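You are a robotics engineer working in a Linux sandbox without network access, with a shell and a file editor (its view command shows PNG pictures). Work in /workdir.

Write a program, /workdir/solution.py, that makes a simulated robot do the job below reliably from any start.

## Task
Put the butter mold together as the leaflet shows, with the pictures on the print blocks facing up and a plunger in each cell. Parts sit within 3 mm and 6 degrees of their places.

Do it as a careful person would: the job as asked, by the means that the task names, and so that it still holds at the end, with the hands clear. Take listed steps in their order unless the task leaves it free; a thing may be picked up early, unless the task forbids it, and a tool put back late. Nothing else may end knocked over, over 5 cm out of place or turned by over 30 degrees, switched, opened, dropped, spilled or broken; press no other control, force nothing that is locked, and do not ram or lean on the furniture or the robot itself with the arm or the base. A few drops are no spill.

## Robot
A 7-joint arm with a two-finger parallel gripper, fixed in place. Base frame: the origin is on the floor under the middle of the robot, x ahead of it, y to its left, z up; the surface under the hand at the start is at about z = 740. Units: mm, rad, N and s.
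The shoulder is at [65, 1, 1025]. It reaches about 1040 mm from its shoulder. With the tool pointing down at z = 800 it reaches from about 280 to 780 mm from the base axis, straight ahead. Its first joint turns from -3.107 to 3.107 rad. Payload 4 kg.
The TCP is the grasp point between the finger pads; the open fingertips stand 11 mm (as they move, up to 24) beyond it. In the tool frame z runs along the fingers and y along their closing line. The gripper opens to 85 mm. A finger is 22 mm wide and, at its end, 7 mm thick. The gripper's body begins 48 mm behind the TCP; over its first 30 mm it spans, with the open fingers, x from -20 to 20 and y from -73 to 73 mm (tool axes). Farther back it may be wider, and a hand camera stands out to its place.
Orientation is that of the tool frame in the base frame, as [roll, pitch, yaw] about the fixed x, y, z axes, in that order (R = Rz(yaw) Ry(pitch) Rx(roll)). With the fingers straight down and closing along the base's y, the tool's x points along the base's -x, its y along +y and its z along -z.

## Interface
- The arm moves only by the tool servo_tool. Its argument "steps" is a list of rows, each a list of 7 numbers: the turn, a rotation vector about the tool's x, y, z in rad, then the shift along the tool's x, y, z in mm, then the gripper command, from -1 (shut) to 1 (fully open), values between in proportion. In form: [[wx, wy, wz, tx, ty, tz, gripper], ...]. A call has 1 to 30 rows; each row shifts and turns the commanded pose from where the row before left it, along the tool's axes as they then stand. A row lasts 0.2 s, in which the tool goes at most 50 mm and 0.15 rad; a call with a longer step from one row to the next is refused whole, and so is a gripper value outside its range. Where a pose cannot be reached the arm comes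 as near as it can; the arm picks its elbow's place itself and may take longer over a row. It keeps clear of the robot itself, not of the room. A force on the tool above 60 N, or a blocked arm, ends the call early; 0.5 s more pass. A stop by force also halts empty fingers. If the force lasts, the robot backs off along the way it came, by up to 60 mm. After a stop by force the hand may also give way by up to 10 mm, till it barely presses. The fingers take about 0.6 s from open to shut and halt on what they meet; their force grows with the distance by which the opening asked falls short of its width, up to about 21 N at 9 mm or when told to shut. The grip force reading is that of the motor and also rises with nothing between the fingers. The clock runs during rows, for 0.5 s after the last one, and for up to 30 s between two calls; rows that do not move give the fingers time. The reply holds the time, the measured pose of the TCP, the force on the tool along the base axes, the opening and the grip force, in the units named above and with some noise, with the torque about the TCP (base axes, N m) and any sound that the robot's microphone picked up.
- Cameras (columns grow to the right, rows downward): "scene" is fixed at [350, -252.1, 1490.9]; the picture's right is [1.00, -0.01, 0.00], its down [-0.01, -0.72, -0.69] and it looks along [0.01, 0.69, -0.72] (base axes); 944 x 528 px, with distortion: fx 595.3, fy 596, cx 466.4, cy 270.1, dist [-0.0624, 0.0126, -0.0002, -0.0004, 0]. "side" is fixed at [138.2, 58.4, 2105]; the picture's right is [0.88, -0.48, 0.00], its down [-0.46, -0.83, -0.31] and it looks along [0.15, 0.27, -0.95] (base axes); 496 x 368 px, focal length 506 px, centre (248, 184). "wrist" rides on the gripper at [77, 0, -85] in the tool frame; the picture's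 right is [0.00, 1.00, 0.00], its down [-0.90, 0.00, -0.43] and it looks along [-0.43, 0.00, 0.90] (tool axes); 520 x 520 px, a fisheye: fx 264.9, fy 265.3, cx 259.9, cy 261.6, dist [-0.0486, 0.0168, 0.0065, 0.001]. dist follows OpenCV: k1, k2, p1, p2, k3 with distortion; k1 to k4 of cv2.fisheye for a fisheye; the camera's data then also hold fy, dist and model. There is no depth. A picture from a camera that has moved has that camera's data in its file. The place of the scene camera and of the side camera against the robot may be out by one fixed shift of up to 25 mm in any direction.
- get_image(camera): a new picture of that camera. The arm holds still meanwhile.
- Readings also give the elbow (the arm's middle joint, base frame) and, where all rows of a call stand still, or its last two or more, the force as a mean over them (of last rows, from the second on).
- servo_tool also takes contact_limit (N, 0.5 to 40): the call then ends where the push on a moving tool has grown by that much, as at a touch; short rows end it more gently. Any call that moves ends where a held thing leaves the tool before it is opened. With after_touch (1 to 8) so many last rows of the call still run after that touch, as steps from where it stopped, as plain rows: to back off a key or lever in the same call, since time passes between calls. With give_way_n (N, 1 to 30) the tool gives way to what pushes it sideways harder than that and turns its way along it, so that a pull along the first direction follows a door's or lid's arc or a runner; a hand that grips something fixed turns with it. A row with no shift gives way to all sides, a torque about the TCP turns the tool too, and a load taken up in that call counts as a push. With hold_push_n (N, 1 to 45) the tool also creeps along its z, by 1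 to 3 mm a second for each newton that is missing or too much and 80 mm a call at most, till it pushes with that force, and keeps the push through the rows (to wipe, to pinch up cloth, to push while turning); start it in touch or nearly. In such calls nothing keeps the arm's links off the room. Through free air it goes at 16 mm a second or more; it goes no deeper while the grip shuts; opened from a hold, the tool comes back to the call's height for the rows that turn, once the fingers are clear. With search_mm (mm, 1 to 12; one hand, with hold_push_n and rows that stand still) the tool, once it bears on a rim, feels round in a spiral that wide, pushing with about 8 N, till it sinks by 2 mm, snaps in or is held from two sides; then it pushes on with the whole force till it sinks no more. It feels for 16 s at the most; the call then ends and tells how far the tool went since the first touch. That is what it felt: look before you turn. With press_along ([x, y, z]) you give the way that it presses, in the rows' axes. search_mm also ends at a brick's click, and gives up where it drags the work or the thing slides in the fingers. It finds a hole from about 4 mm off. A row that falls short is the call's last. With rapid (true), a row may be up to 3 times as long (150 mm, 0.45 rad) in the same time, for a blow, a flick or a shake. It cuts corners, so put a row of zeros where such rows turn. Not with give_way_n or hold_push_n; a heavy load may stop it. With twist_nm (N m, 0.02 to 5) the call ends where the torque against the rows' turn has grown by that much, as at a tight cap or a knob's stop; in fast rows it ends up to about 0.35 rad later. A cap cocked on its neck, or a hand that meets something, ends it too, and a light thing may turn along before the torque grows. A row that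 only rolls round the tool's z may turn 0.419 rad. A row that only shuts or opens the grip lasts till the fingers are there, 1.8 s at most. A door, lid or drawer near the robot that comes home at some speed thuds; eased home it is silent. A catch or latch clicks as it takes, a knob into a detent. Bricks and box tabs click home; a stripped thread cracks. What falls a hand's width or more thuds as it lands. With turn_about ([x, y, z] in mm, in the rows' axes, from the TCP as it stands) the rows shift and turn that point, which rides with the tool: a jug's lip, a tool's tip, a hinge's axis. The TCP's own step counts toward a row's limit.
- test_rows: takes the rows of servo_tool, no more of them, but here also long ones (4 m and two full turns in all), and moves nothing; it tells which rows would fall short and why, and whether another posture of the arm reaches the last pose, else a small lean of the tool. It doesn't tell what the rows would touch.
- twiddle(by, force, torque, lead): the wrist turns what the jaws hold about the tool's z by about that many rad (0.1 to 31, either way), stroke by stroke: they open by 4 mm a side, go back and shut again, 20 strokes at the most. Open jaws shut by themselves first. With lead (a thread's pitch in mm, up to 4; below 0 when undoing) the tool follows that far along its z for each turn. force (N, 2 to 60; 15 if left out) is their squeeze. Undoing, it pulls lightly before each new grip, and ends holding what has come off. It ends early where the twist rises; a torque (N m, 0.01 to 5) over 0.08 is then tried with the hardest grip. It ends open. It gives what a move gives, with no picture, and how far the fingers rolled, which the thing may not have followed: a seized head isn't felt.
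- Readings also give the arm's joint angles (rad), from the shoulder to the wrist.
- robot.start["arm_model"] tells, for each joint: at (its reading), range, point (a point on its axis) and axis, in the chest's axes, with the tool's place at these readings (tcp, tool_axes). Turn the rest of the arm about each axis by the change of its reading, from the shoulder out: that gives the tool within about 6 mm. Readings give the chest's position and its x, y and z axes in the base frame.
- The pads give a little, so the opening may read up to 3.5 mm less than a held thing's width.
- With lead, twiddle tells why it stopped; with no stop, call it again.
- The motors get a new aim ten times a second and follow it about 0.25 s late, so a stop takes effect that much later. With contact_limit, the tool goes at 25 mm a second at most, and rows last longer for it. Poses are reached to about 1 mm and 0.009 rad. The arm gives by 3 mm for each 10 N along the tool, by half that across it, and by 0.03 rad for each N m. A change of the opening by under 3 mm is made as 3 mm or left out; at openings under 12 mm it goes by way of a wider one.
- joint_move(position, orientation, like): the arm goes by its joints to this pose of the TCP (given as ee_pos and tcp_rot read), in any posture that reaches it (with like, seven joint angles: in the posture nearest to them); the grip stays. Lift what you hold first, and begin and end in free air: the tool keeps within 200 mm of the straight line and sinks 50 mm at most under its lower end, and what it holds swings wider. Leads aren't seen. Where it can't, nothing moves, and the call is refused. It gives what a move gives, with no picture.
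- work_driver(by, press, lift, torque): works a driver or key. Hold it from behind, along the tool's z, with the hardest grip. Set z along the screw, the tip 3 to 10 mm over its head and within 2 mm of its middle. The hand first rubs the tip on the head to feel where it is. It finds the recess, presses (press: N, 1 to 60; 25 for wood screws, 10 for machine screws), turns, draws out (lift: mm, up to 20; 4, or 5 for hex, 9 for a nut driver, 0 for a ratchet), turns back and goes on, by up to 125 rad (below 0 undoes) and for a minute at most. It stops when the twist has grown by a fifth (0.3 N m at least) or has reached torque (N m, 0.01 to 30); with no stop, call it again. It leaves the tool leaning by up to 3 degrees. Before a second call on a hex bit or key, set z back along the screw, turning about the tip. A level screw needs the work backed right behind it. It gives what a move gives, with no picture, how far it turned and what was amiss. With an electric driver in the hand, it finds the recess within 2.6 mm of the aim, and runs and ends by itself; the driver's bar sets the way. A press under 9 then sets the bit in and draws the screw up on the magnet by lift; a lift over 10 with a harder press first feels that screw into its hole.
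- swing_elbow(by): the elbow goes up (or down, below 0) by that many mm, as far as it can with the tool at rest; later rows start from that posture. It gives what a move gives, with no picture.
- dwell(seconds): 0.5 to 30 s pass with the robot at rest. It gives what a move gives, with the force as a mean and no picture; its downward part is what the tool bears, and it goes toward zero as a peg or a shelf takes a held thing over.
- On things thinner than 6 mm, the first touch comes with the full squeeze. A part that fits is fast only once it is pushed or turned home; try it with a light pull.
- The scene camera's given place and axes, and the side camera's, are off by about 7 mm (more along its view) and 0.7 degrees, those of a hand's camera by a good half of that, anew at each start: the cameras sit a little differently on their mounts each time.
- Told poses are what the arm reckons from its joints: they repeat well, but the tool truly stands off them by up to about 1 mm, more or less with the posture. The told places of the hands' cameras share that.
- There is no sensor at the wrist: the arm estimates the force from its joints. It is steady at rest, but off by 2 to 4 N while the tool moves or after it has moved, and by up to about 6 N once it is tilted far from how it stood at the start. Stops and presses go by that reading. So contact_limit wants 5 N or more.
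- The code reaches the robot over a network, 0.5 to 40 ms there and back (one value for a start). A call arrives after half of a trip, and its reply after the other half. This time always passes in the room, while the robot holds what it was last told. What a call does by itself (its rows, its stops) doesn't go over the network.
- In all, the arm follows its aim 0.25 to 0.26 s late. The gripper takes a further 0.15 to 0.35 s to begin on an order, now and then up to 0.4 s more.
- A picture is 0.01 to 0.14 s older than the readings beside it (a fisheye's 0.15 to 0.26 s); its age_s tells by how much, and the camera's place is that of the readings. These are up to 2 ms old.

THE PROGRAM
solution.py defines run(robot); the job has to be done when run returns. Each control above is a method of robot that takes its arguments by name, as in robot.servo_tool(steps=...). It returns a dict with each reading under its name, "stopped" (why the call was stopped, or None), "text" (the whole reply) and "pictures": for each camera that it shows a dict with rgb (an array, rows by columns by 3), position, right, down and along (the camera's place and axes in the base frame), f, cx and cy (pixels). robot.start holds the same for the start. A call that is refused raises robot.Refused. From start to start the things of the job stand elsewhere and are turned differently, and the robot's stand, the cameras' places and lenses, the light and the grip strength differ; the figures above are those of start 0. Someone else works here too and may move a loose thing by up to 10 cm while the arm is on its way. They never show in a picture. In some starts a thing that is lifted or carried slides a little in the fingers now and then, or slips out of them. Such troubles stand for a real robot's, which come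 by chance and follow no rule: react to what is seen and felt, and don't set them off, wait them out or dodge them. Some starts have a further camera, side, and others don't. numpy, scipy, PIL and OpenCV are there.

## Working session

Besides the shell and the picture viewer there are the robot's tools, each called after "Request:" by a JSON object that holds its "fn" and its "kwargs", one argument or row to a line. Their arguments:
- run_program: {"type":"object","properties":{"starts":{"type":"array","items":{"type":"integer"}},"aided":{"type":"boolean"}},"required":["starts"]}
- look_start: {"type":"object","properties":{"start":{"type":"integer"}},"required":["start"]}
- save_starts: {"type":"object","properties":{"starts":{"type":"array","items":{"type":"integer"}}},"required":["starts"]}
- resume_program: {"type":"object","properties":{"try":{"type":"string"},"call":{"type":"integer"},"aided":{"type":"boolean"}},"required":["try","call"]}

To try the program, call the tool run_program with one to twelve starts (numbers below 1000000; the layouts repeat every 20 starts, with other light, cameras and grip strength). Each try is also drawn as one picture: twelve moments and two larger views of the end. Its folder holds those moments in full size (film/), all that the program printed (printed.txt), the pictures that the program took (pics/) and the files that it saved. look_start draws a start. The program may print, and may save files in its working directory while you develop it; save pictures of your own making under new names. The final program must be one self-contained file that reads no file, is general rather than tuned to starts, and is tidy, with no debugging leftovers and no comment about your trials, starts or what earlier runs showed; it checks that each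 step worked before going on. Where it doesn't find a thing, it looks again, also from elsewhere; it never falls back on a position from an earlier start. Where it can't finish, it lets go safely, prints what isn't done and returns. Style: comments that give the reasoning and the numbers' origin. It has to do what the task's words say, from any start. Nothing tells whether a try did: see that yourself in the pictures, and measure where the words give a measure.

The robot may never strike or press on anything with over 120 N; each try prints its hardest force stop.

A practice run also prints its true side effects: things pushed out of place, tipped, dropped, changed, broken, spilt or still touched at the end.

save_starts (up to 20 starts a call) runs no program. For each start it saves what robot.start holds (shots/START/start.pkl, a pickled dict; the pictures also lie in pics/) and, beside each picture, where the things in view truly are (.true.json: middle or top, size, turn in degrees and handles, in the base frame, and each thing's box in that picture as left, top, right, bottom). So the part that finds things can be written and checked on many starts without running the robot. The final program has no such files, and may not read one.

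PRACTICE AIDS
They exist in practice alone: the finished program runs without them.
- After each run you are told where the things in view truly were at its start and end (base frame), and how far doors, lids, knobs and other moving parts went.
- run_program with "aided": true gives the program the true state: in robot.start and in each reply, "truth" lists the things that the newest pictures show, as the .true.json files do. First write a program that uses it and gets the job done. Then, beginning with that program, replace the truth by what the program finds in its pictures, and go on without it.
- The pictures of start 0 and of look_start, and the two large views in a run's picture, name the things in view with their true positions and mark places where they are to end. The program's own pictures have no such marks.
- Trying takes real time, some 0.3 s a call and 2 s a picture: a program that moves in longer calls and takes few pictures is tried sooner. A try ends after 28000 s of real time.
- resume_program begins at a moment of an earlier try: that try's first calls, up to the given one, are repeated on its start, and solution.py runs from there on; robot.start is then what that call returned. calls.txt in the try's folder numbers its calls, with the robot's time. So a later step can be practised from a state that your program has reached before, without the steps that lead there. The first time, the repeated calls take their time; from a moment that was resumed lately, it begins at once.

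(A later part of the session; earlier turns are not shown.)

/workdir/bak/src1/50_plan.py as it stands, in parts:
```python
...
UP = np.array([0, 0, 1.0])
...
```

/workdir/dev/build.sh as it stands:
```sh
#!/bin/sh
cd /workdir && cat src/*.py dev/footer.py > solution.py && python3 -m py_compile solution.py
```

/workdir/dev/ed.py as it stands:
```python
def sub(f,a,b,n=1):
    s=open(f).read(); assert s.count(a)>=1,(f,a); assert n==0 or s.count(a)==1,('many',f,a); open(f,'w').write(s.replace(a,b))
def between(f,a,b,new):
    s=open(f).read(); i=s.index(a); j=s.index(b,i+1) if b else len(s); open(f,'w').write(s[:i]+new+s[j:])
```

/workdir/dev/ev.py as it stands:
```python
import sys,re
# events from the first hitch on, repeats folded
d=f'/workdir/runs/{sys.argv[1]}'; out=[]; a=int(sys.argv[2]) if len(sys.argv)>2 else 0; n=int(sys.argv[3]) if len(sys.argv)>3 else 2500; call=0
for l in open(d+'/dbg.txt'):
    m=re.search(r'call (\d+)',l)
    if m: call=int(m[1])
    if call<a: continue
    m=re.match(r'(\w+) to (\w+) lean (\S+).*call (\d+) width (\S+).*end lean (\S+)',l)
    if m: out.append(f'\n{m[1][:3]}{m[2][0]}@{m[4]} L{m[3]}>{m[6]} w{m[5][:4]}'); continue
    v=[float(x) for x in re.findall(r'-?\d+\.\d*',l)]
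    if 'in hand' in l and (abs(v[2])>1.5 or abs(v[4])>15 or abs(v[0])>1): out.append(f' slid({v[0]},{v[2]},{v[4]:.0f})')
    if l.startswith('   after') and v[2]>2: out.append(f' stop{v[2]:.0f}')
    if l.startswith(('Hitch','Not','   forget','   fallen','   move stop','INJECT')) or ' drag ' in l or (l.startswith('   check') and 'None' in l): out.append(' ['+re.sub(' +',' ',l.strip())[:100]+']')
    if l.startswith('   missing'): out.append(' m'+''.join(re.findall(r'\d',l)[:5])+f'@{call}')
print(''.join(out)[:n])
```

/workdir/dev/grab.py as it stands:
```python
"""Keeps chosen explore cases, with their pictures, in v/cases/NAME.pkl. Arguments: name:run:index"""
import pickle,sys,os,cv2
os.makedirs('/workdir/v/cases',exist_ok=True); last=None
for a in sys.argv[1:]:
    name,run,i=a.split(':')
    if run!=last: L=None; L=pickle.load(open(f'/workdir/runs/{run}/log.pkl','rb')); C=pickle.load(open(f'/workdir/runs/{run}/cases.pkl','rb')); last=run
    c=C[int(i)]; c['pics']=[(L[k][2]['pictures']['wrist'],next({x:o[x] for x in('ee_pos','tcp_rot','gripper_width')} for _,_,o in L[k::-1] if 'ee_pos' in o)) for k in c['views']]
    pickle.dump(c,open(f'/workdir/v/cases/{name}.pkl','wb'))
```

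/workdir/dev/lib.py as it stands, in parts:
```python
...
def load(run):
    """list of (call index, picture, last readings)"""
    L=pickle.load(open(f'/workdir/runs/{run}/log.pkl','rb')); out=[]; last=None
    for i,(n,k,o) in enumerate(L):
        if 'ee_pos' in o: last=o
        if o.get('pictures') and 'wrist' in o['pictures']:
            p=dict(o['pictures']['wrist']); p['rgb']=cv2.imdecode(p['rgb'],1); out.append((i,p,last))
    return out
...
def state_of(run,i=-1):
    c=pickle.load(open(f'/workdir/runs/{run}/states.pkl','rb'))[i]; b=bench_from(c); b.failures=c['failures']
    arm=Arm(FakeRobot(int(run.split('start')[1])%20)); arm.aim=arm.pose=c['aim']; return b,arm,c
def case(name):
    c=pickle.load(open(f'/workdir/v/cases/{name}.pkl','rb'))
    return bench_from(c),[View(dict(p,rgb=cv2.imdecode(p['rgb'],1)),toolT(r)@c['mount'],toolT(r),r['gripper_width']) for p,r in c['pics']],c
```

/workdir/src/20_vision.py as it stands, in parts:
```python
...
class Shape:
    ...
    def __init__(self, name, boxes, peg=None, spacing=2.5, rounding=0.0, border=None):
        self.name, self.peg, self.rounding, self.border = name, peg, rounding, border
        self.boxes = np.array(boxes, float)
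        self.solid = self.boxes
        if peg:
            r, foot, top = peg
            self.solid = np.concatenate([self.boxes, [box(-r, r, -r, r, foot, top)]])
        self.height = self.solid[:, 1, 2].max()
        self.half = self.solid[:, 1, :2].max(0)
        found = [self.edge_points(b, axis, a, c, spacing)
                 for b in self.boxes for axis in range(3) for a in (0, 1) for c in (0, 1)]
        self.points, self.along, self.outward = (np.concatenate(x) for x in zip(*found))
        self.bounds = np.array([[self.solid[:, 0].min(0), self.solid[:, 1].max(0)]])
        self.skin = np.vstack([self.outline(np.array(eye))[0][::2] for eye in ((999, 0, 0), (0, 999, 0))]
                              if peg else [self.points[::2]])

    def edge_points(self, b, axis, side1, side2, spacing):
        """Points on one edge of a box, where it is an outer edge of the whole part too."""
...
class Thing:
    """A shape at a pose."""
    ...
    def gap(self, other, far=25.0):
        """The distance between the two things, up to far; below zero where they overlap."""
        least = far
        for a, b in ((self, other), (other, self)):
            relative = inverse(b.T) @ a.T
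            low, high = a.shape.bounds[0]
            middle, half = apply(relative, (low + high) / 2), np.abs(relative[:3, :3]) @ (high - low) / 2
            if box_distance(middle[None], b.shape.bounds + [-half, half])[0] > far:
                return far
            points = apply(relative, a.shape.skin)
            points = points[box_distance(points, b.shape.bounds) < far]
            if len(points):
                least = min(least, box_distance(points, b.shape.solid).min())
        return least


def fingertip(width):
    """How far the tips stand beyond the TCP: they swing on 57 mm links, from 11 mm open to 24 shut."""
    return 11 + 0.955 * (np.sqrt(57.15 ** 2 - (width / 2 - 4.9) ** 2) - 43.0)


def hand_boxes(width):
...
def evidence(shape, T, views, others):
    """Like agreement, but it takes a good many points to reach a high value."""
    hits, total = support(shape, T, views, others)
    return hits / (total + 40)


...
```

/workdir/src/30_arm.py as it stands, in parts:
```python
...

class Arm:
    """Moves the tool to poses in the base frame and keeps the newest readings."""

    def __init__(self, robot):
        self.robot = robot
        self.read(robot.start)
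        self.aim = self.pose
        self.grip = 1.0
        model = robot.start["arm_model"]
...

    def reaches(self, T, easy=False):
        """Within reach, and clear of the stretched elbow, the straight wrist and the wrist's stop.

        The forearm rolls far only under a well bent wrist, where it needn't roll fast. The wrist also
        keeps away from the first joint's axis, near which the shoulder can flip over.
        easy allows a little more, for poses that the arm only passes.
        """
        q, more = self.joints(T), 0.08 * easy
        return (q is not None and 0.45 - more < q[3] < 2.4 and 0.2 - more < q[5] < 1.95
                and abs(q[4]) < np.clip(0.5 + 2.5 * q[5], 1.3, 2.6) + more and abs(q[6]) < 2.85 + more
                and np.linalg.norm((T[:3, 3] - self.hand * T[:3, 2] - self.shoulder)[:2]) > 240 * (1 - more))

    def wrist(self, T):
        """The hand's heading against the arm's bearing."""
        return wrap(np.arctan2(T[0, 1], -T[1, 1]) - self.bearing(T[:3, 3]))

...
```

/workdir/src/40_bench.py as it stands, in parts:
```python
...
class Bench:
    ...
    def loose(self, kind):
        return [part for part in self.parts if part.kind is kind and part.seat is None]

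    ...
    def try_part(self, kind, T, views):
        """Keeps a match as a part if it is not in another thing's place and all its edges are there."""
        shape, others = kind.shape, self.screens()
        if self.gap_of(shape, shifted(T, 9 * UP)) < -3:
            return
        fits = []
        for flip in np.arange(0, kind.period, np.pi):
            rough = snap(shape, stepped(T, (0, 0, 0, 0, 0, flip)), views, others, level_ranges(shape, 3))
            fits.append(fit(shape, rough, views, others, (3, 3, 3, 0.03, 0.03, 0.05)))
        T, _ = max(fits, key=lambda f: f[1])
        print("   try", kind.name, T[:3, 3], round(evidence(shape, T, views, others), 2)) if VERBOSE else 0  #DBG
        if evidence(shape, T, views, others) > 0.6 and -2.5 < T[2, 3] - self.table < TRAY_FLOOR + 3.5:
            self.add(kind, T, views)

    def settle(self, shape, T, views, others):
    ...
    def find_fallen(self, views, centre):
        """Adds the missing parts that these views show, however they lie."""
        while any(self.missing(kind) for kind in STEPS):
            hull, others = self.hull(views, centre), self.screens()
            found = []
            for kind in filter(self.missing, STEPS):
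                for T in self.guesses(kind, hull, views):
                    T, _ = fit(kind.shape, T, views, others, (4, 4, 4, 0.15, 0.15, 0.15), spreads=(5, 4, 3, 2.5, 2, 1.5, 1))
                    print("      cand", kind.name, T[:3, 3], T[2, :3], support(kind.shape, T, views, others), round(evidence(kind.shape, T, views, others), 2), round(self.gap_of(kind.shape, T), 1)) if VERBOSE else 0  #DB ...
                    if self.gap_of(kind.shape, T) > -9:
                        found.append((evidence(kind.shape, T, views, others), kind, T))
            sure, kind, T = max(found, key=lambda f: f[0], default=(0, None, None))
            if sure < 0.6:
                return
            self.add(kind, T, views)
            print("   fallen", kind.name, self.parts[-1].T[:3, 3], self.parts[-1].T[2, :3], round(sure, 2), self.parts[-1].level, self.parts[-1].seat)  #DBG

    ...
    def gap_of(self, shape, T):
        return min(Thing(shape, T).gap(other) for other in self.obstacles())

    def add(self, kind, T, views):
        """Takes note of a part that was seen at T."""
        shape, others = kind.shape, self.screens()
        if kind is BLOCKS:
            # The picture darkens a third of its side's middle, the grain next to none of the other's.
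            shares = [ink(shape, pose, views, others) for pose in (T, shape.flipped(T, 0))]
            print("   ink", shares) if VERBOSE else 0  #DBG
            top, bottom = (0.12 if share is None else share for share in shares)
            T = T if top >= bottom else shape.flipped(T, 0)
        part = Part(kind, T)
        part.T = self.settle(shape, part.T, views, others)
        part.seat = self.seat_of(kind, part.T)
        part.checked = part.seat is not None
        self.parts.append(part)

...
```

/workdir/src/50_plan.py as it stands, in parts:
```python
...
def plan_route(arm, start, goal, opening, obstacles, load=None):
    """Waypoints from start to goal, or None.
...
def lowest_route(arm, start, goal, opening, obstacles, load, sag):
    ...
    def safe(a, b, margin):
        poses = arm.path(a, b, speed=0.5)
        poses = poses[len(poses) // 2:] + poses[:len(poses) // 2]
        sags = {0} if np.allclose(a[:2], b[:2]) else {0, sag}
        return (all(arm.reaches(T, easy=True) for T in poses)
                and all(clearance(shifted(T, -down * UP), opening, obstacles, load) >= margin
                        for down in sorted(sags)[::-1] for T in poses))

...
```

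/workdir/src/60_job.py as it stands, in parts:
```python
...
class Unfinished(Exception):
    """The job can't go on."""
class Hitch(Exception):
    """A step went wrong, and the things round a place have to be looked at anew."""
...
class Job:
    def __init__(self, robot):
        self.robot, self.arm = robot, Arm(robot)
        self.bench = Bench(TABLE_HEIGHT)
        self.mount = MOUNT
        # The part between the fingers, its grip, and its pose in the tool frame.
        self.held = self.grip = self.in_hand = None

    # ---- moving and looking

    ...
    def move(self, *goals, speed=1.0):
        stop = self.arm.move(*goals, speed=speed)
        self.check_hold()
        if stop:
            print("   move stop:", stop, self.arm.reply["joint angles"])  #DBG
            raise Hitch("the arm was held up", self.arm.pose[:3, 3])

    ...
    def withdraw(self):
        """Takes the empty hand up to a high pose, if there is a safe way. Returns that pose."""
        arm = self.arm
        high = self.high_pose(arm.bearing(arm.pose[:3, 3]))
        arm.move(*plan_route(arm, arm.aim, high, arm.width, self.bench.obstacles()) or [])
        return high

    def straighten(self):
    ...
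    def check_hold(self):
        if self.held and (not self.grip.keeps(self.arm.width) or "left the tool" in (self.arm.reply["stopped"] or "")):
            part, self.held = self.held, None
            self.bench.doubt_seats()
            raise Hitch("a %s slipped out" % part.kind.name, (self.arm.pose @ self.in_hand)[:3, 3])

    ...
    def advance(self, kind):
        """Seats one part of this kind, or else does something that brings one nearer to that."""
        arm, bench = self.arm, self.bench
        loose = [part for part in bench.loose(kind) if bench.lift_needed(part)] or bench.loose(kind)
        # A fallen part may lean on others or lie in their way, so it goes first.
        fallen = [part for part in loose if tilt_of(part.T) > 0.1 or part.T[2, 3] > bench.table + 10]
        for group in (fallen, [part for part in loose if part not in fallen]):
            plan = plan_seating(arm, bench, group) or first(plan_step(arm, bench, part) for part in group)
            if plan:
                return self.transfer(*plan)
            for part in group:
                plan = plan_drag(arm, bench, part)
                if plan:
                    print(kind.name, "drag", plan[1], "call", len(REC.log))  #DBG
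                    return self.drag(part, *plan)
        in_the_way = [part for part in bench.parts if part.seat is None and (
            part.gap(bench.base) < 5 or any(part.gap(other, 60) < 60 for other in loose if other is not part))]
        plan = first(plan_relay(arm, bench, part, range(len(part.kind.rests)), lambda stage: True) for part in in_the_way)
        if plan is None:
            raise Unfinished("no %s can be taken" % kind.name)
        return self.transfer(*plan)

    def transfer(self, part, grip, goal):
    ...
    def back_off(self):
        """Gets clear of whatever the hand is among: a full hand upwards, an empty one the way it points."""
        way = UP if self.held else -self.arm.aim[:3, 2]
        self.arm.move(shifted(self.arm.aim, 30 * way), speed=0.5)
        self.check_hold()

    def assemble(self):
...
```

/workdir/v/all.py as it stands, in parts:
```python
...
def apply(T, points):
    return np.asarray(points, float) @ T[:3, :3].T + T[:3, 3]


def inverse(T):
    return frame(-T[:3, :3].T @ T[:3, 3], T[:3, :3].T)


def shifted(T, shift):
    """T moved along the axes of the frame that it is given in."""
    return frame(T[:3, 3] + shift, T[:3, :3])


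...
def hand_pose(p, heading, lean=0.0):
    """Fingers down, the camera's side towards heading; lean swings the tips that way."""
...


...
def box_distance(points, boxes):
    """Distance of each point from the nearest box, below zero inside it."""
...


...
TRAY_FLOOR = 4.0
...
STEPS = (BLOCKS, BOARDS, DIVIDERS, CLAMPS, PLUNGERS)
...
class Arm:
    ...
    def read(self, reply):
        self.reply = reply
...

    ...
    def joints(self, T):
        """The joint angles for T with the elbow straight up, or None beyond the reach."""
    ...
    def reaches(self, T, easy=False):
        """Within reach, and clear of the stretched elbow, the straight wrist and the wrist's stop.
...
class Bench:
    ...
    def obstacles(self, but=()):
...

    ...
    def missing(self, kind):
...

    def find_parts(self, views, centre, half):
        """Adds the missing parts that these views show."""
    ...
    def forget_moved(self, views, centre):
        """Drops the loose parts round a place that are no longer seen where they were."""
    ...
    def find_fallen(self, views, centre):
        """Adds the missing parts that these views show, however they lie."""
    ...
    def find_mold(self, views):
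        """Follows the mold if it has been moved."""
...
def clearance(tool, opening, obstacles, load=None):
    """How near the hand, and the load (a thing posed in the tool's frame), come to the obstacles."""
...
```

View /workdir/runs/042_start8/film.png

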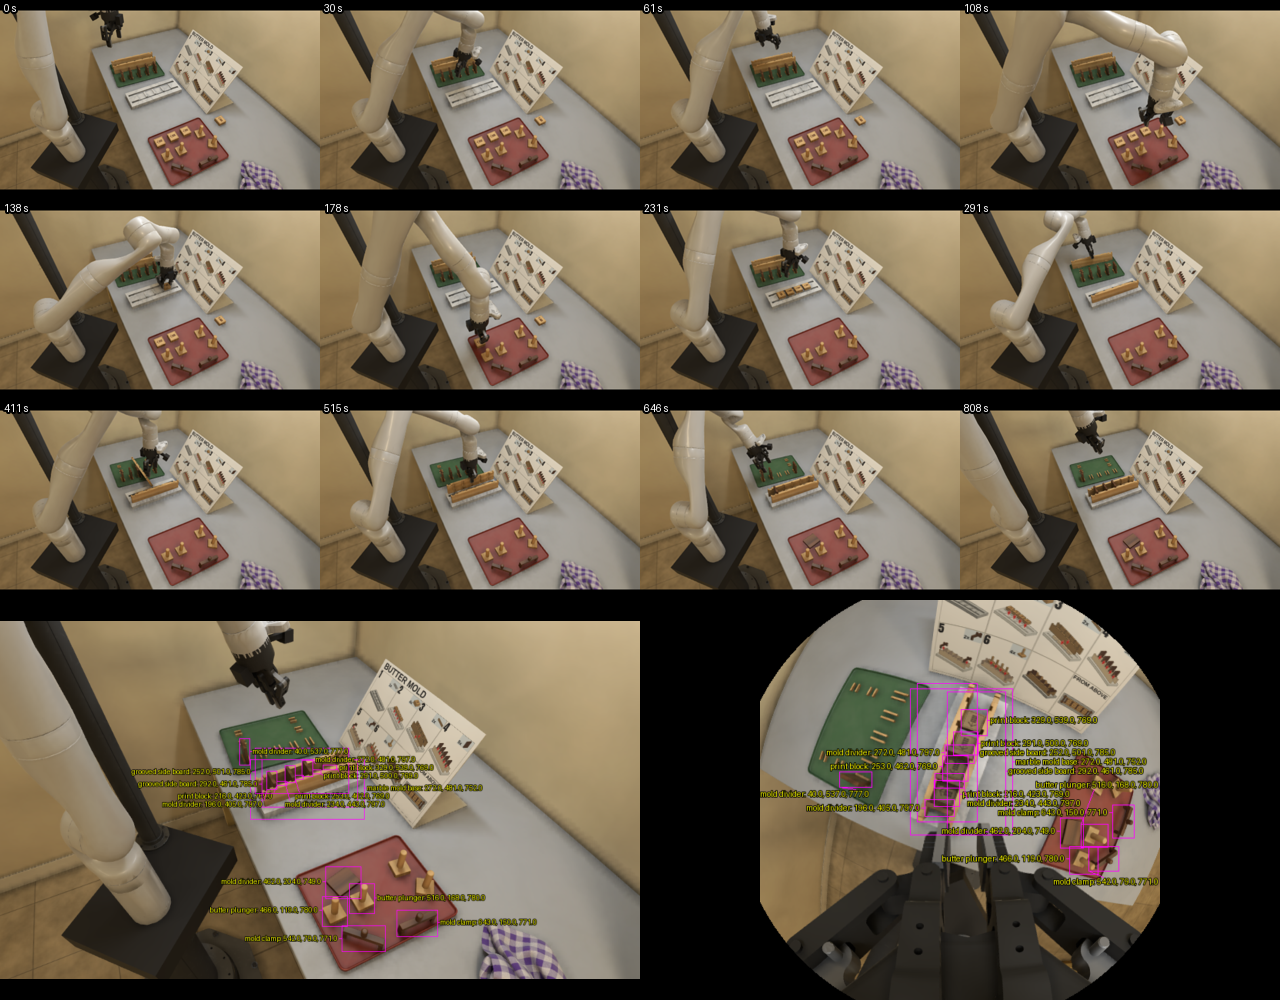

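```bash
cd /workdir; export OMP_NUM_THREADS=1 OPENBLAS_NUM_THREADS=1; cat > /tmp/e.py <<'E'
exec(open('/workdir/dev/ed.py').read())
f='20_vision.py'
sub(f,"""                              if peg else [self.points[::2]])
""","""                              if peg else [self.points[::2]])
        self.core = np.array([(b.mean(0) + corner) / 2 for b in self.solid for corner in itertools.product(*b.T)])
""")
sub(f,"""        return least


def fingertip""","""        return least

    def share_in(self, other):
        \"\"\"How much of this thing lies inside the other. gap goes by edges, so it misses two things in one place.\"\"\"
        return (box_distance(apply(inverse(other.T) @ self.T, self.shape.core), other.shape.solid) < 0).mean()


def fingertip""")
f='40_bench.py'
sub(f,"""        if evidence(shape, T, views, others) > 0.6 and -2.5 < T[2, 3] - self.table < TRAY_FLOOR + 3.5:
            self.add(kind, T, views)
""","""        if (evidence(shape, T, views, others) > 0.6 and self.has_room(shape, T)
                and -2.5 < T[2, 3] - self.table < TRAY_FLOOR + 3.5):
            self.add(kind, T, views)
""")
sub(f,"if self.gap_of(kind.shape, T) > -9:","if self.has_room(kind.shape, T):")
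sub(f,"""    def add(self, kind, T, views):""","""    def has_room(self, shape, T):
        \"\"\"Whether a part can be at T, given that the things round it are known to a few millimetres only.\"\"\"
        return self.gap_of(shape, T) > -9 and all(Thing(shape, T).share_in(part) < 0.35 for part in self.parts)

    def add(self, kind, T, views):""")
f='60_job.py'
sub(f,"""        if plan is None:
            raise Unfinished("no %s can be taken" % kind.name)
        return self.transfer(*plan)
""","""        if plan:
            return self.transfer(*plan)
        # The parts may have been seen wrongly, so they are looked for anew before the job is given up.
        self.dead_ends += 1
        if self.dead_ends > 2:
            raise Unfinished("no %s can be taken" % kind.name)
        bench.parts = [part for part in bench.parts if part not in loose]
        raise Hitch("no way was found to take a %s" % kind.name, loose[0].middle)
""")
sub(f,"""        self.held = self.grip = self.in_hand = None
""","""        self.held = self.grip = self.in_hand = None
        self.dead_ends = 0
""")
E
(cd src && python3 /tmp/e.py); python3 - <<'E'
import pickle
C=pickle.load(open('/workdir/runs/042_start8/cases.pkl','rb'))
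for i,c in enumerate(C): print(i,c['centre'].round(),len(c['parts']),len(c['after']))
E
```

```text
0 [168. 581. 860.] 16 16
1 [ 88. 661. 739.] 16 17
2 [193. 541. 771.] 17 17
3 [235. 443. 847.] 16 16
4 [273. 481. 739.] 16 17
```

```bash
cd /workdir; export OMP_NUM_THREADS=1 OPENBLAS_NUM_THREADS=1; python3 dev/grab.py dup8:042_start8:4 dup8a:042_start8:3; cat > /tmp/a.py <<'E'
exec(open('/workdir/dev/lib.py').read())
import io,contextlib
VERBOSE=True
for name in ('dup8','dup8a'):
    b,V,c=case(name); o=io.StringIO()
    with contextlib.redirect_stdout(o):
        b.find_mold(V); b.forget_moved(V,c['centre']); b.find_fallen(V,c['centre']); b.find_parts(V,c['centre'],250)
    print([l for l in o.getvalue().split('\n') if ' try' in l or 'fallen' in l],[b.missing(k) for k in STEPS])
    print(max(p.share_in(q) for p in b.parts for q in b.parts if p is not q))
E
python3 /tmp/a.py
```

```text
['   try divider [205.86 681.9  742.53] 0.0', '   try divider [ 80.27 571.82 742.86] 0.34', '   try divider [ 41.27 535.94 743.77] 0.6', '   try divider [404.3  243.86 743.73] 0.32', '   try divider [ 34.47 395.98 742.62] 0.19'] [0, 0, 1, 0, 0]
0.0
['   try divider [ 43.15 535.67 742.83] 0.41', '   try divider [ 82.13 572.15 742.35] 0.06', '   try divider [304.42 234.21 742.81] 0.09', '   try divider [ -4.28 375.23 742.02] 0.21', '   try divider [401.34 245.84 743.36] 0.24', '   try divider [419.59 236.58 744.78] 0.47', '   try divider [473.78 197.83 743.02] 0.35', '   try divider [ -0.13 457.   741.7 ] 0.09'] [0, 0, 1, 0, 0]
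0.0
```

```bash
cd /workdir; sh dev/build.sh; echo "INJECT.update(block=1,board=1,divider=1,clamp=1,plunger=1,p=0.22,rows=(3,24),seed=5)" >> solution.py
```

```text
(no output)
```

Request:
{"fn": "run_program", "kwargs": {
  "starts": [201,204,205,210,213,216]
}}

```text
start 201: the program ran to its end; ended at 1157 s after 607 calls; force stops 0; side effects: none; picture: runs/043_start201/film.png
truly, at the start (base frame, mm): marble mold base middle [437.0, 477.0, 752.0], turned -51.0 degrees; print block middle [479.0, 175.0, 754.0], turned -45.0 degrees; print block middle [529.0, 225.0, 754.0], turned -45.0 degrees; print block middle [578.0, 274.0, 754.0], turned -45.0 degrees; print block middle [710.0, 370.0, 750.0], turned 68.0 degrees; grooved side board middle [99.0, 715.0, 775.0], turned 41.0 degrees; grooved side board middle [138.0, 670.0, 775.0], turned 41.0 degrees; mold divider middle [107.0, 537.0, 777.0], turned 41.0 degrees; mold divider middle [149.0, 573.0, 777.0], turned 41.0 degrees; mold divider middle [191.0, 609.0, 777.0], turned 41.0 degrees; mold divider middle [232.0, 645.0, 777.0], turned 41.0 degrees; mold divider middle [274.0, 681.0, 777.0], turned 41.0 degrees; mold clamp middle [585.0, 103.0, 771.0], turned 132.0 degrees; mold clamp middle [706.0, 189.0, 771.0], turned -45.0 degrees; butter plunger middle [535.0, 120.0, 780.0], turned -45.0 degrees; butter plunger middle [584.0, 170.0, 780.0], turned -45.0 degrees
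truly, at the end (base frame, mm): marble mold base middle [437.0, 477.0, 752.0], turned -51.0 degrees; print block middle [386.0, 539.0, 769.0], turned -51.0 degrees; print block middle [455.0, 456.0, 769.0], turned -51.0 degrees; print block middle [488.0, 413.0, 769.0], turned -51.0 degrees; print block middle [421.0, 498.0, 769.0], turned 129.0 degrees; grooved side board middle [459.0, 495.0, 785.0], turned 129.0 degrees; grooved side board middle [416.0, 460.0, 785.0], turned -51.0 degrees; mold divider middle [505.0, 393.0, 797.0], turned -51.0 degrees; mold divider middle [471.0, 435.0, 797.0], turned -51.0 degrees; mold divider middle [403.0, 519.0, 797.0], turned -51.0 degrees; mold divider middle [437.0, 477.0, 797.0], turned -51.0 degrees; mold divider middle [370.0, 561.0, 797.0], turned -51.0 degrees; mold clamp middle [354.0, 579.0, 815.0], turned 129.0 degrees; mold clamp middle [519.0, 376.0, 815.0], turned 129.0 degrees; butter plunger middle [387.0, 541.0, 815.0], turned 39.0 degrees; butter plunger middle [454.0, 456.0, 815.0], turned -51.0 degrees
INJECT at row 4
Hitch: a clamp slipped out
Hitch: the mold has moved
INJECT at row 10
Hitch: a plunger slipped out

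start 204: the program ran to its end; ended at 829 s after 460 calls; force stops 0; side effects: none; picture: runs/043_start204/film.png
truly, at the start (base frame, mm): marble mold base middle [561.0, -32.0, 752.0], turned -90.0 degrees; print block middle [363.0, -265.0, 754.0], turned -90.0 degrees; print block middle [433.0, -265.0, 754.0], turned -90.0 degrees; print block middle [503.0, -265.0, 754.0], turned -90.0 degrees; print block middle [651.0, -264.0, 750.0], turned -154.0 degrees; grooved side board middle [466.0, 376.0, 775.0], turned 4.0 degrees; grooved side board middle [470.0, 316.0, 775.0], turned 4.0 degrees; mold divider middle [366.0, 229.0, 777.0], turned 4.0 degrees; mold divider middle [421.0, 233.0, 777.0], turned 4.0 degrees; mold divider middle [475.0, 236.0, 777.0], turned 4.0 degrees; mold divider middle [530.0, 240.0, 777.0], turned 4.0 degrees; mold divider middle [585.0, 243.0, 777.0], turned 4.0 degrees; mold clamp middle [369.0, -401.0, 771.0], turned 71.0 degrees; mold clamp middle [588.0, -449.0, 769.0], turned 82.0 degrees; butter plunger middle [363.0, -343.0, 780.0], turned -90.0 degrees; butter plunger middle [467.0, -430.0, 780.0], turned -27.0 degrees
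truly, at the end (base frame, mm): marble mold base middle [561.0, -32.0, 752.0], turned -90.0 degrees; print block middle [560.0, -5.0, 769.0], turned 0.0 degrees; print block middle [561.0, -59.0, 769.0], turned -90.0 degrees; print block middle [561.0, -113.0, 769.0], turned -90.0 degrees; print block middle [560.0, 49.0, 769.0], turned -90.0 degrees; grooved side board middle [533.0, -32.0, 785.0], turned -90.0 degrees; grooved side board middle [589.0, -32.0, 785.0], turned 90.0 degrees; mold divider middle [561.0, -140.0, 797.0], turned -90.0 degrees; mold divider middle [561.0, -86.0, 797.0], turned -90.0 degrees; mold divider middle [560.0, 76.0, 797.0], turned -90.0 degrees; mold divider middle [561.0, -32.0, 797.0], turned -90.0 degrees; mold divider middle [561.0, 22.0, 797.0], turned -90.0 degrees; mold clamp middle [562.0, -163.0, 815.0], turned 90.0 degrees; mold clamp middle [560.0, 99.0, 815.0], turned 90.0 degrees; butter plunger middle [561.0, 49.0, 815.0], turned 0.0 degrees; butter plunger middle [561.0, -113.0, 815.0], turned -1.0 degrees
INJECT at row 5
Hitch: a block slipped out
Hitch: a block could not be gripped

start 205: the program ran to its end; ended at 1313 s after 673 calls; force stops 0; side effects: none; picture: runs/043_start205/film.png
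truly, at the start (base frame, mm): marble mold base middle [523.0, -68.0, 752.0], turned 83.0 degrees; print block middle [363.0, -315.0, 754.0], turned -90.0 degrees; print block middle [433.0, -315.0, 754.0], turned -90.0 degrees; print block middle [503.0, -315.0, 754.0], turned -90.0 degrees; print block middle [756.0, -389.0, 750.0], turned 162.0 degrees; grooved side board middle [483.0, 337.0, 775.0], turned -3.0 degrees; grooved side board middle [479.0, 277.0, 775.0], turned -3.0 degrees; mold divider middle [365.0, 204.0, 777.0], turned -3.0 degrees; mold divider middle [420.0, 200.0, 777.0], turned -3.0 degrees; mold divider middle [475.0, 197.0, 777.0], turned -3.0 degrees; mold divider middle [529.0, 194.0, 777.0], turned -3.0 degrees; mold divider middle [584.0, 190.0, 777.0], turned -3.0 degrees; mold clamp middle [486.0, -496.0, 771.0], turned -90.0 degrees; mold clamp middle [533.0, -465.0, 771.0], turned -90.0 degrees; butter plunger middle [363.0, -393.0, 780.0], turned -90.0 degrees; butter plunger middle [433.0, -393.0, 780.0], turned -90.0 degrees
truly, at the end (base frame, mm): marble mold base middle [523.0, -68.0, 752.0], turned 83.0 degrees; print block middle [532.0, 13.0, 769.0], turned -7.0 degrees; print block middle [520.0, -95.0, 769.0], turned -97.0 degrees; print block middle [514.0, -148.0, 769.0], turned -97.0 degrees; grooved side board middle [551.0, -70.0, 785.0], turned 83.0 degrees; grooved side board middle [495.0, -64.0, 785.0], turned -97.0 degrees; mold divider middle [511.0, -175.0, 797.0], turned -97.0 degrees; mold divider middle [529.0, -14.0, 797.0], turned -97.0 degrees; mold divider middle [517.0, -121.0, 797.0], turned -97.0 degrees; mold divider middle [536.0, 40.0, 797.0], turned -97.0 degrees; mold divider middle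 [523.0, -68.0, 797.0], turned -97.0 degrees; mold clamp middle [508.0, -197.0, 815.0], turned -97.0 degrees; mold clamp middle [539.0, 63.0, 815.0], turned 83.0 degrees; butter plunger middle [526.0, -40.0, 815.0], turned -96.0 degrees; butter plunger middle [532.0, 13.0, 815.0], turned -7.0 degrees; butter plunger middle [520.0, -94.0, 815.0], turned -97.0 degrees
INJECT at row 8
Hitch: a block slipped out
Hitch: a block is not where it was
INJECT at row 10
Hitch: a clamp slipped out
Hitch: a board is not in its seat
Hitch: a board is not in its seat
INJECT at row 13
Hitch: a plunger slipped out

start 210: the program ran to its end; ended at 926 s after 498 calls; force stops 0; side effects: none; picture: runs/043_start210/film.png
truly, at the start (base frame, mm): marble mold base middle [475.0, 68.0, 752.0], turned -92.0 degrees; print block middle [363.0, -165.0, 754.0], turned -90.0 degrees; print block middle [433.0, -165.0, 754.0], turned -90.0 degrees; print block middle [503.0, -165.0, 754.0], turned -90.0 degrees; print block middle [756.0, -257.0, 750.0], turned 52.0 degrees; grooved side board middle [466.0, 488.0, 775.0], turned 4.0 degrees; grooved side board middle [471.0, 428.0, 775.0], turned 4.0 degrees; mold divider middle [367.0, 340.0, 777.0], turned 4.0 degrees; mold divider middle [422.0, 344.0, 777.0], turned 4.0 degrees; mold divider middle [477.0, 348.0, 777.0], turned 4.0 degrees; mold divider middle [532.0, 353.0, 777.0], turned 4.0 degrees; mold divider middle [586.0, 357.0, 777.0], turned 4.0 degrees; mold clamp middle [346.0, -330.0, 769.0], turned -74.0 degrees; mold clamp middle [537.0, -332.0, 771.0], turned -109.0 degrees; butter plunger middle [363.0, -243.0, 780.0], turned -90.0 degrees; butter plunger middle [438.0, -269.0,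 780.0], turned -102.0 degrees
truly, at the end (base frame, mm): marble mold base middle [475.0, 68.0, 752.0], turned -92.0 degrees; print block middle [478.0, 149.0, 769.0], turned -2.0 degrees; print block middle [474.0, 40.0, 769.0], turned -92.0 degrees; print block middle [473.0, -14.0, 769.0], turned -92.0 degrees; print block middle [476.0, 95.0, 769.0], turned 88.0 degrees; grooved side board middle [447.0, 69.0, 785.0], turned -92.0 degrees; grooved side board middle [503.0, 67.0, 785.0], turned 88.0 degrees; mold divider middle [472.0, -40.0, 797.0], turned -92.0 degrees; mold divider middle [474.0, 14.0, 797.0], turned 88.0 degrees; mold divider middle [475.0, 68.0, 797.0], turned -92.0 degrees; mold divider middle [477.0, 122.0, 797.0], turned -92.0 degrees; mold divider middle [479.0, 176.0, 797.0], turned -92.0 degrees; mold clamp middle [480.0, 199.0, 815.0], turned 88.0 degrees; mold clamp middle [471.0, -63.0, 815.0], turned -92.0 degrees; butter plunger middle [478.0, 149.0, 815.0], turned -3.0 degrees; butter plunger middle [473.0, -14.0, 815.0], turned -92.0 degrees
INJECT at row 11
Hitch: a divider slipped out
INJECT at row 11
Hitch: a plunger slipped out

start 213: the program ran to its end; ended at 1051 s after 548 calls; force stops 0; side effects: none; picture: runs/043_start213/film.png
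truly, at the start (base frame, mm): marble mold base middle [381.0, 434.0, 752.0], turned -45.0 degrees; print block middle [444.0, 140.0, 754.0], turned -45.0 degrees; print block middle [494.0, 189.0, 754.0], turned -45.0 degrees; print block middle [543.0, 239.0, 754.0], turned -45.0 degrees; print block middle [746.0, 278.0, 750.0], turned -173.0 degrees; grooved side board middle [46.0, 673.0, 775.0], turned 45.0 degrees; grooved side board middle [88.0, 630.0, 775.0], turned 45.0 degrees; mold divider middle [66.0, 496.0, 777.0], turned 45.0 degrees; mold divider middle [105.0, 535.0, 777.0], turned 45.0 degrees; mold divider middle [144.0, 573.0, 777.0], turned 45.0 degrees; mold divider middle [184.0, 612.0, 777.0], turned 45.0 degrees; mold divider middle [223.0, 650.0, 777.0], turned 45.0 degrees; mold clamp middle [558.0, 35.0, 771.0], turned -167.0 degrees; mold clamp middle [665.0, 135.0, 771.0], turned -51.0 degrees; butter plunger middle [499.0, 85.0, 780.0], turned -45.0 degrees; butter plunger middle [549.0, 134.0, 780.0], turned -45.0 degrees
truly, at the end (base frame, mm): marble mold base middle [381.0, 434.0, 752.0], turned -45.0 degrees; print block middle [324.0, 492.0, 769.0], turned -45.0 degrees; print block middle [401.0, 416.0, 769.0], turned -45.0 degrees; print block middle [439.0, 377.0, 769.0], turned -46.0 degrees; print block middle [363.0, 454.0, 769.0], turned 135.0 degrees; grooved side board middle [361.0, 415.0, 785.0], turned -45.0 degrees; grooved side board middle [401.0, 455.0, 785.0], turned 135.0 degrees; mold divider middle [458.0, 358.0, 797.0], turned -45.0 degrees; mold divider middle [420.0, 397.0, 797.0], turned -45.0 degrees; mold divider middle [305.0, 512.0, 797.0], turned -45.0 degrees; mold divider middle [381.0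, 435.0, 797.0], turned -46.0 degrees; mold divider middle [343.0, 473.0, 797.0], turned -45.0 degrees; mold clamp middle [288.0, 528.0, 815.0], turned -45.0 degrees; mold clamp middle [473.0, 342.0, 815.0], turned -45.0 degrees; butter plunger middle [324.0, 492.0, 815.0], turned 46.0 degrees; butter plunger middle [363.0, 454.0, 815.0], turned -45.0 degrees
INJECT at row 11
Hitch: a block slipped out
INJECT at row 5
Hitch: a clamp slipped out

start 216: the program ran to its end; ended at 772 s after 294 calls; force stops 0; side effects: none; picture: runs/043_start216/film.png
truly, at the start (base frame, mm): marble mold base middle [399.0, 449.0, 752.0], turned -130.0 degrees; print block middle [573.0, 142.0, 754.0], turned -37.0 degrees; print block middle [615.0, 198.0, 754.0], turned -37.0 degrees; print block middle [657.0, 254.0, 754.0], turned -37.0 degrees; print block middle [699.0, 310.0, 754.0], turned -37.0 degrees; grooved side board middle [198.0, 675.0, 775.0], turned 44.0 degrees; grooved side board middle [240.0, 631.0, 775.0], turned 44.0 degrees; mold divider middle [216.0, 498.0, 777.0], turned 44.0 degrees; mold divider middle [255.0, 536.0, 777.0], turned 44.0 degrees; mold divider middle [295.0, 574.0, 777.0], turned 44.0 degrees; mold divider middle [335.0, 612.0, 777.0], turned 44.0 degrees; mold divider middle [375.0, 650.0, 777.0], turned 44.0 degrees; mold clamp middle [713.0, 74.0, 771.0], turned 75.0 degrees; mold clamp middle [781.0, 137.0, 769.0], turned 55.0 degrees; butter plunger middle [636.0, 95.0, 780.0], turned -37.0 degrees; butter plunger middle [678.0, 151.0, 780.0], turned -37.0 degrees
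truly, at the end (base frame, mm): marble mold base middle [399.0, 449.0, 752.0], turned -130.0 degrees; print block middle [382.0, 429.0, 769.0], turned -41.0 degrees; print block middle [417.0, 470.0, 769.0], turned -40.0 degrees; print block middle [452.0, 511.0, 769.0], turned -40.0 degrees; print block middle [347.0, 388.0, 769.0], turned -40.0 degrees; grooved side board middle [250.0, 583.0, 784.0], turned -33.0 degrees; grooved side board middle [421.0, 431.0, 785.0], turned 50.0 degrees; mold divider middle [216.0, 498.0, 777.0], turned 44.0 degrees; mold divider middle [252.0, 533.0, 777.0], turned 44.0 degrees; mold divider middle [297.0, 578.0, 777.0], turned 44.0 degrees; mold divider middle [335.0, 612.0, 777.0], turned 44.0 degrees; mold divider middle [375.0, 650.0, 777.0], turned 44.0 degrees; mold clamp middle [713.0, 74.0, 771.0], turned 75.0 degrees; mold clamp middle [781.0, 137.0, 769.0], turned 55.0 degrees; butter plunger middle [636.0, 95.0, 780.0], turned -37.0 degrees; butter plunger middle [678.0, 151.0, 780.0], turned -37.0 degrees
 look from
Hitch: there is no place to look from
Hitch: there is no place to look from
Hitch: there is no place to look from
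Hitch: there is no place to look from
Hitch: there is no place to look from
Hitch: there is no place to look from
Hitch: there is no place to look from
Not done: too many steps went wrong. Not in place: 1 of the boards, 5 of the dividers, 2 of the clamps, 4 of the plungers.
```

```bash
cd /workdir; python3 dev/ev.py 043_start216 120 1500; echo; python3 dev/ev.py 043_start205 330 1500; echo;  python3 dev/ev.py 043_start201 250 900; grep -n "check board" runs/043_start205/dbg.txt | cut -c1-120; grep -n -B3 -A3 "mold has moved" runs/043_start201/dbg.txt | cut -c1-150
```

```text
boa0@127 L0.0>0.0 w12
boa1@150 L0.0>0.0 w12 [INJECT at row 17] [Hitch: a board slipped out] [forget divider [254.1 534.3 742.9] 389 1095] [forget divider [293.3 572.7 742.9] 244 928] [fallen board [242.6 568. 754.9] [ 0.1 -0.4 0.9] 0.8 False None] m00200@176 m00200@190 [fallen divider [253.7 534.9 743.2] [-0.1 -0. 1. ] 0.8 False None] m00100@204 m00100@219 m00100@234 m00100@248 m00100@263
boaN@271 L1.04>0.52 w12.1 [Hitch: a board could not be gripped] [Hitch: there is no place to look from] [Hitch: there is no place to look from] [Hitch: there is no place to look from] [Hitch: there is no place to look from] [Hitch: there is no place to look from] [Hitch: there is no place to look from] [Hitch: there is no place to look from] [Hitch: there is no place to look from] [Hitch: there is no place to look from] [Hitch: there is no place to look from] [Hitch: there is no place to look from] [Hitch: there is no place to look from] [Hitch: there is no place to look from] [Not done: too many steps went wrong. Not in place: 1 of the boards, 5 of the dividers, 2 of the clam]


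div4@335 L0.01>0.0 w10
cla0@361 L0.0>0.0 w14 [INJECT at row 10] [Hitch: a clamp slipped out] [fallen clamp [ 545. -222.7 783.2] [-0.2 0.8 0.5] 0.83 False None] m00000@387 [Hitch: a board is not in its seat] [fallen board [550.6 -71.4 754.5] [-0. 0.1 1. ] 0.95 False 0] m00000@411
claN@411 L0.31>0.79 w13.7 m00000@444
cla0@444 L0.0>0.0 w14
cla1@468 L0.0>0.0 w14 [Hitch: a board is not in its seat] [fallen board [549.1 -70.4 754. ] [0. 0. 1.] 0.91 False 0] m00000@518
plu0@518 L0.0>0.0 w16
plu3@537 L0.0>0.0 w16 [INJECT at row 13] [Hitch: a plunger slipped out] [fallen plunger [399.3 -45.6 762.5] [-0. -1. -0.2] 0.87 False None] m00000@563
pluN@572 L0.73>1.05 w15.8 m00000@607
plu2@607 L0.0>0.0 w16
plu3@625 L0.0>0.0 w16
plu1@644 L0.0>0.0 w16


div3@253 L0.01>0.0 w10
div4@270 L0.15>0.15 w10
cla0@296 L0.0>0.0 w14 [INJECT at row 4] [Hitch: a clamp slipped out] [forget plunger [633.4 218.6 744.1] 272 740] [fallen clamp [691.7 79.3 754.9] [-1. 0.2 0. ] 0.83 False None] [fallen plunger [630.2 217. 744.1] [-0. 0. 1.] 0.77 True None] m00000@323
claN@331 L0.17>0.0 w9.0 m00000@363
claN@363 L0.27>1.31 w13.7 m00000@396
cla0@396 L0.0>0.0 w14 [Hitch: the mold has moved] m00000@437 m00000@452
cla0@452 L0.0>0.0 w14
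cla1@474 L0.0>0.0 w14
plu0@506 L0.0>0.0 w16 [INJECT at row 10] [Hitch: a plunger slipped out] [fallen plunger [488.2 413. 779.7] [0. 0. 1.] 0.7 False 0] m00000@533
plu1@542 L0.0>0.0 w16
plu3@561 L0.0>0.0 w16
plu2@579 L0.01>0.0 w16
88:   check board 1 [-0.   0.1  0.3  0.5 -0.8  0.2] 1133 1202 1
89:   check board 0 [-0.1 -0.1  0.1 -2.  -0.3  0.2] 911 962 0
142:   check board 1 [-0.  -0.   0.2 -0.4 -2.9  0.9] 696 712 1
143:   check board 0 [ 0.1  0.   0.   0.4  1.5 -0.1] 634 642 0
168:   check board 1 [-0.   0.1  0.1  2.1 -2.1  0.1] 687 706 1
169:   check board 0 [ 0.2  1.5  0.4 -1.7  1.5 -1.5] 184 623 0
220:   check board 1 [-0.1 -0.   0.  -0.3 -2.   0.1] 524 525 1
226:   check board 0 [ 0.4 -1.   0.   3.6 -0.3 -2.3] 194 730 0
263:   check board 1 [-0.1 -0.   0.3 -1.2 -2.3  0.4] 524 525 1
271:   check board 0 [-0.2 -0.2 -0.4 -2.5  1.7  0.4] 509 524 0
317:   check board 1 [-0.  -0.   0.1 -0.6  1.1 -0.1] 502 502 1
325:   check board 0 [-0.  -0.2 -0.3 -1.3 -4.8  1.2] 489 493 0
177-   base [ 0.2 -0.7  0.   0.   0.   2.1] 0.4 [39. 97.]
178-   board [ 0. -0. -0. -0.  0. -0.] 0.1 [ 44. 148.]
179-   board [-0.1 -0.2 -0.   0.  -0.   0.9] 0.65 [ 77. 199.]
180:Hitch: the mold has moved
181-   at [438.4 475.9 740.1] call 411
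182-   in hand [ 0.   0.   0.1 -0.1  0.3  0.2] 0.79 width 14.0
183-   after  [ 0.4  0.   0.   1.2 -0.9 -6. ]  [ 1.2 -2.4  7.1]
```

```bash
cd /workdir; export OMP_NUM_THREADS=1 OPENBLAS_NUM_THREADS=1; tail -32 runs/043_start216/calls.txt | cut -c1-170 | head -24; grep -n -A6 "board to None" runs/043_start216/dbg.txt | cut -c1-200; cat > /tmp/a.py <<'E'
exec(open('/workdir/dev/lib.py').read())
S=pickle.load(open('/workdir/runs/043_start216/states.pkl','rb'))
for i in range(len(S)-14,len(S)-9):
    b,arm,c=state_of('043_start216',i); T=arm.aim
    print(i,c['what'],c['call'],T[:3,3],T[:3,2],arm.joints(T),arm.reaches(T,easy=True),round(clearance(T,85,b.obstacles()),1),round(clearance(T,24,b.obstacles()),1),np.linalg.norm((T[:3,3]-arm.hand*T[:3,2]-arm.shoulder)[:2]))
E
python3 /tmp/a.py
```

```text
263 634.3 s servo_tool
264 634.3 s get_image
265 655.1 s servo_tool
266 655.1 s get_image
267 659.1 s servo_tool
268 659.2 s get_image
269 662.1 s servo_tool
270 662.1 s get_image
271 666.7 s servo_tool
272 666.7 s get_image
273 698.1 s servo_tool
274 701.9 s servo_tool
275 701.9 s get_image
276 703.3 s servo_tool
277 705.0 s servo_tool
278 706.4 s servo_tool
279 707.7 s servo_tool
280 709.4 s servo_tool
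281 713.7 s servo_tool
282 719.0 s servo_tool
283 723.2 s servo_tool
284 728.3 s servo_tool
285 733.0 s servo_tool
286 737.9 s servo_tool
87:board to None lean 1.04 t 666.7 call 271 width 12.1 cost 0.24 end lean 0.52
88-   refit [-0.   0.1  0.2 -1.6  1.9  3.9] 0.95
89-Hitch: a board could not be gripped
90-   at [248.5 581.  783.1] call 277
91-Hitch: there is no place to look from
92-   at [248.5 581.  783.1] call 279
93-Hitch: there is no place to look from
10 advance 270 [404.16 441.13 908.89] [-0.  0. -1.] [ 0.91  0.7   0.    1.29 -0.    1.15  1.4 ] True 25.0 25.0 559.441299091356
11 search 277 [364.99 553.75 874.  ] [-0.82  0.27 -0.51] [ 0.7   1.47  0.    0.23 -0.92  1.97  1.44] False 25.0 25.0 730.7296817814266
12 search 279 [376.8 548.6 882.5] [-0.82  0.27 -0.51] [ 0.68  1.51  0.    0.09 -0.95  2.03  1.37] False 25.0 25.0 734.5360083373616
13 search 280 [381.7 545.7 887. ] [-0.81  0.28 -0.51] [ 0.67  1.51  0.    0.07 -0.96  2.04  1.37] False 25.0 25.0 734.5910651542177
14 search 281 [386.3 542.  890.5] [-0.81  0.28 -0.51] [ 0.67  1.5   0.    0.09 -0.95  2.04  1.38] False 25.0 25.0 734.299345815652
```

```bash
cd /workdir; export OMP_NUM_THREADS=1 OPENBLAS_NUM_THREADS=1; cat > /tmp/e.py <<'E'
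exec(open('/workdir/dev/ed.py').read())
f='30_arm.py'
between(f,"    def reaches(self","    def wrist(self",'''    def excess(self, T):
        """By how many rad T takes the arm too near the stretched elbow, the straight wrist or a joint's stop.

        The forearm rolls far only under a well bent wrist, where it needn't roll fast. The wrist also
        keeps 240 mm from the first joint's axis, near which the shoulder can flip over.
        """
        q = self.joints(T)
        if q is None:
            return 1.0
        off_axis = np.linalg.norm((T[:3, 3] - self.hand * T[:3, 2] - self.shoulder)[:2])
        return max(0.45 - q[3], q[3] - 2.4, 0.2 - q[5], q[5] - 1.95, abs(q[6]) - 2.85,
                   abs(q[4]) - np.clip(0.5 + 2.5 * q[5], 1.3, 2.6), 1 - off_axis / 240)

    def reaches(self, T, passing=False):
        return self.excess(T) < PASSING * passing

''')
sub(f,"class Arm:",'''# Poses that the arm only passes may take it this much nearer to its limits.
PASSING = 0.08


class Arm:''')
f='50_plan.py'
sub(f,"""        return (all(arm.reaches(T, easy=True) for T in poses)
""","""        # A hitch can leave the arm in an awkward posture, and any way out will do that makes it no worse.
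        allowed = max(PASSING, min(arm.excess(a), 0.5) + 0.005)
        return (all(arm.excess(T) < allowed for T in poses)
""")
f='60_job.py'
sub(f,"easy=True","passing=True")
sub(f,"""        way = UP if self.held else -self.arm.aim[:3, 2]
        self.arm.move(shifted(self.arm.aim, 30 * way), speed=0.5)
        self.check_hold()
""","""        arm = self.arm
        poses = [shifted(arm.aim, 30 * way) for way in ([UP] if self.held else [-arm.aim[:3, 2], UP])]
        arm.move(*[T for T in poses if arm.reaches(T, passing=True)][:1], speed=0.5)
        self.check_hold()
""")
E
(cd src && python3 /tmp/e.py); grep -n "easy" src/*.py; cat > /tmp/a.py <<'E'
exec(open('/workdir/dev/lib.py').read())
import time
for i in range(10,14):
    b,arm,c=state_of('043_start216',i); T=arm.aim; t=time.time()
    g=hand_pose((300,480,900),1.1)
    r=plan_route(arm,T,g,85,b.obstacles()); print(i,round(arm.excess(T),2),r and [(x[:3,3].round(),round(arm.excess(x),2)) for x in r],round(time.time()-t,1))
E
python3 /tmp/a.py
```

```text
src/50_plan.py:105:    """Goals where the part, turned by rest from upright, can be set down: for each yaw the nearest few at an easy reach."""
10 -0.8 [(array([300., 480., 900.]), -0.87)] 0.1
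11 0.22 [(array([300., 480., 900.]), -0.87)] 0.1
12 0.36 [(array([300., 480., 900.]), -0.87)] 0.1
13 0.38 [(array([300., 480., 900.]), -0.87)] 0.1
```

```bash
cd /workdir; sh dev/build.sh; echo "INJECT.update(block=1,board=1,divider=1,clamp=1,plunger=1,p=0.22,rows=(3,24),seed=5)" >> solution.py
```

```text
(no output)
```

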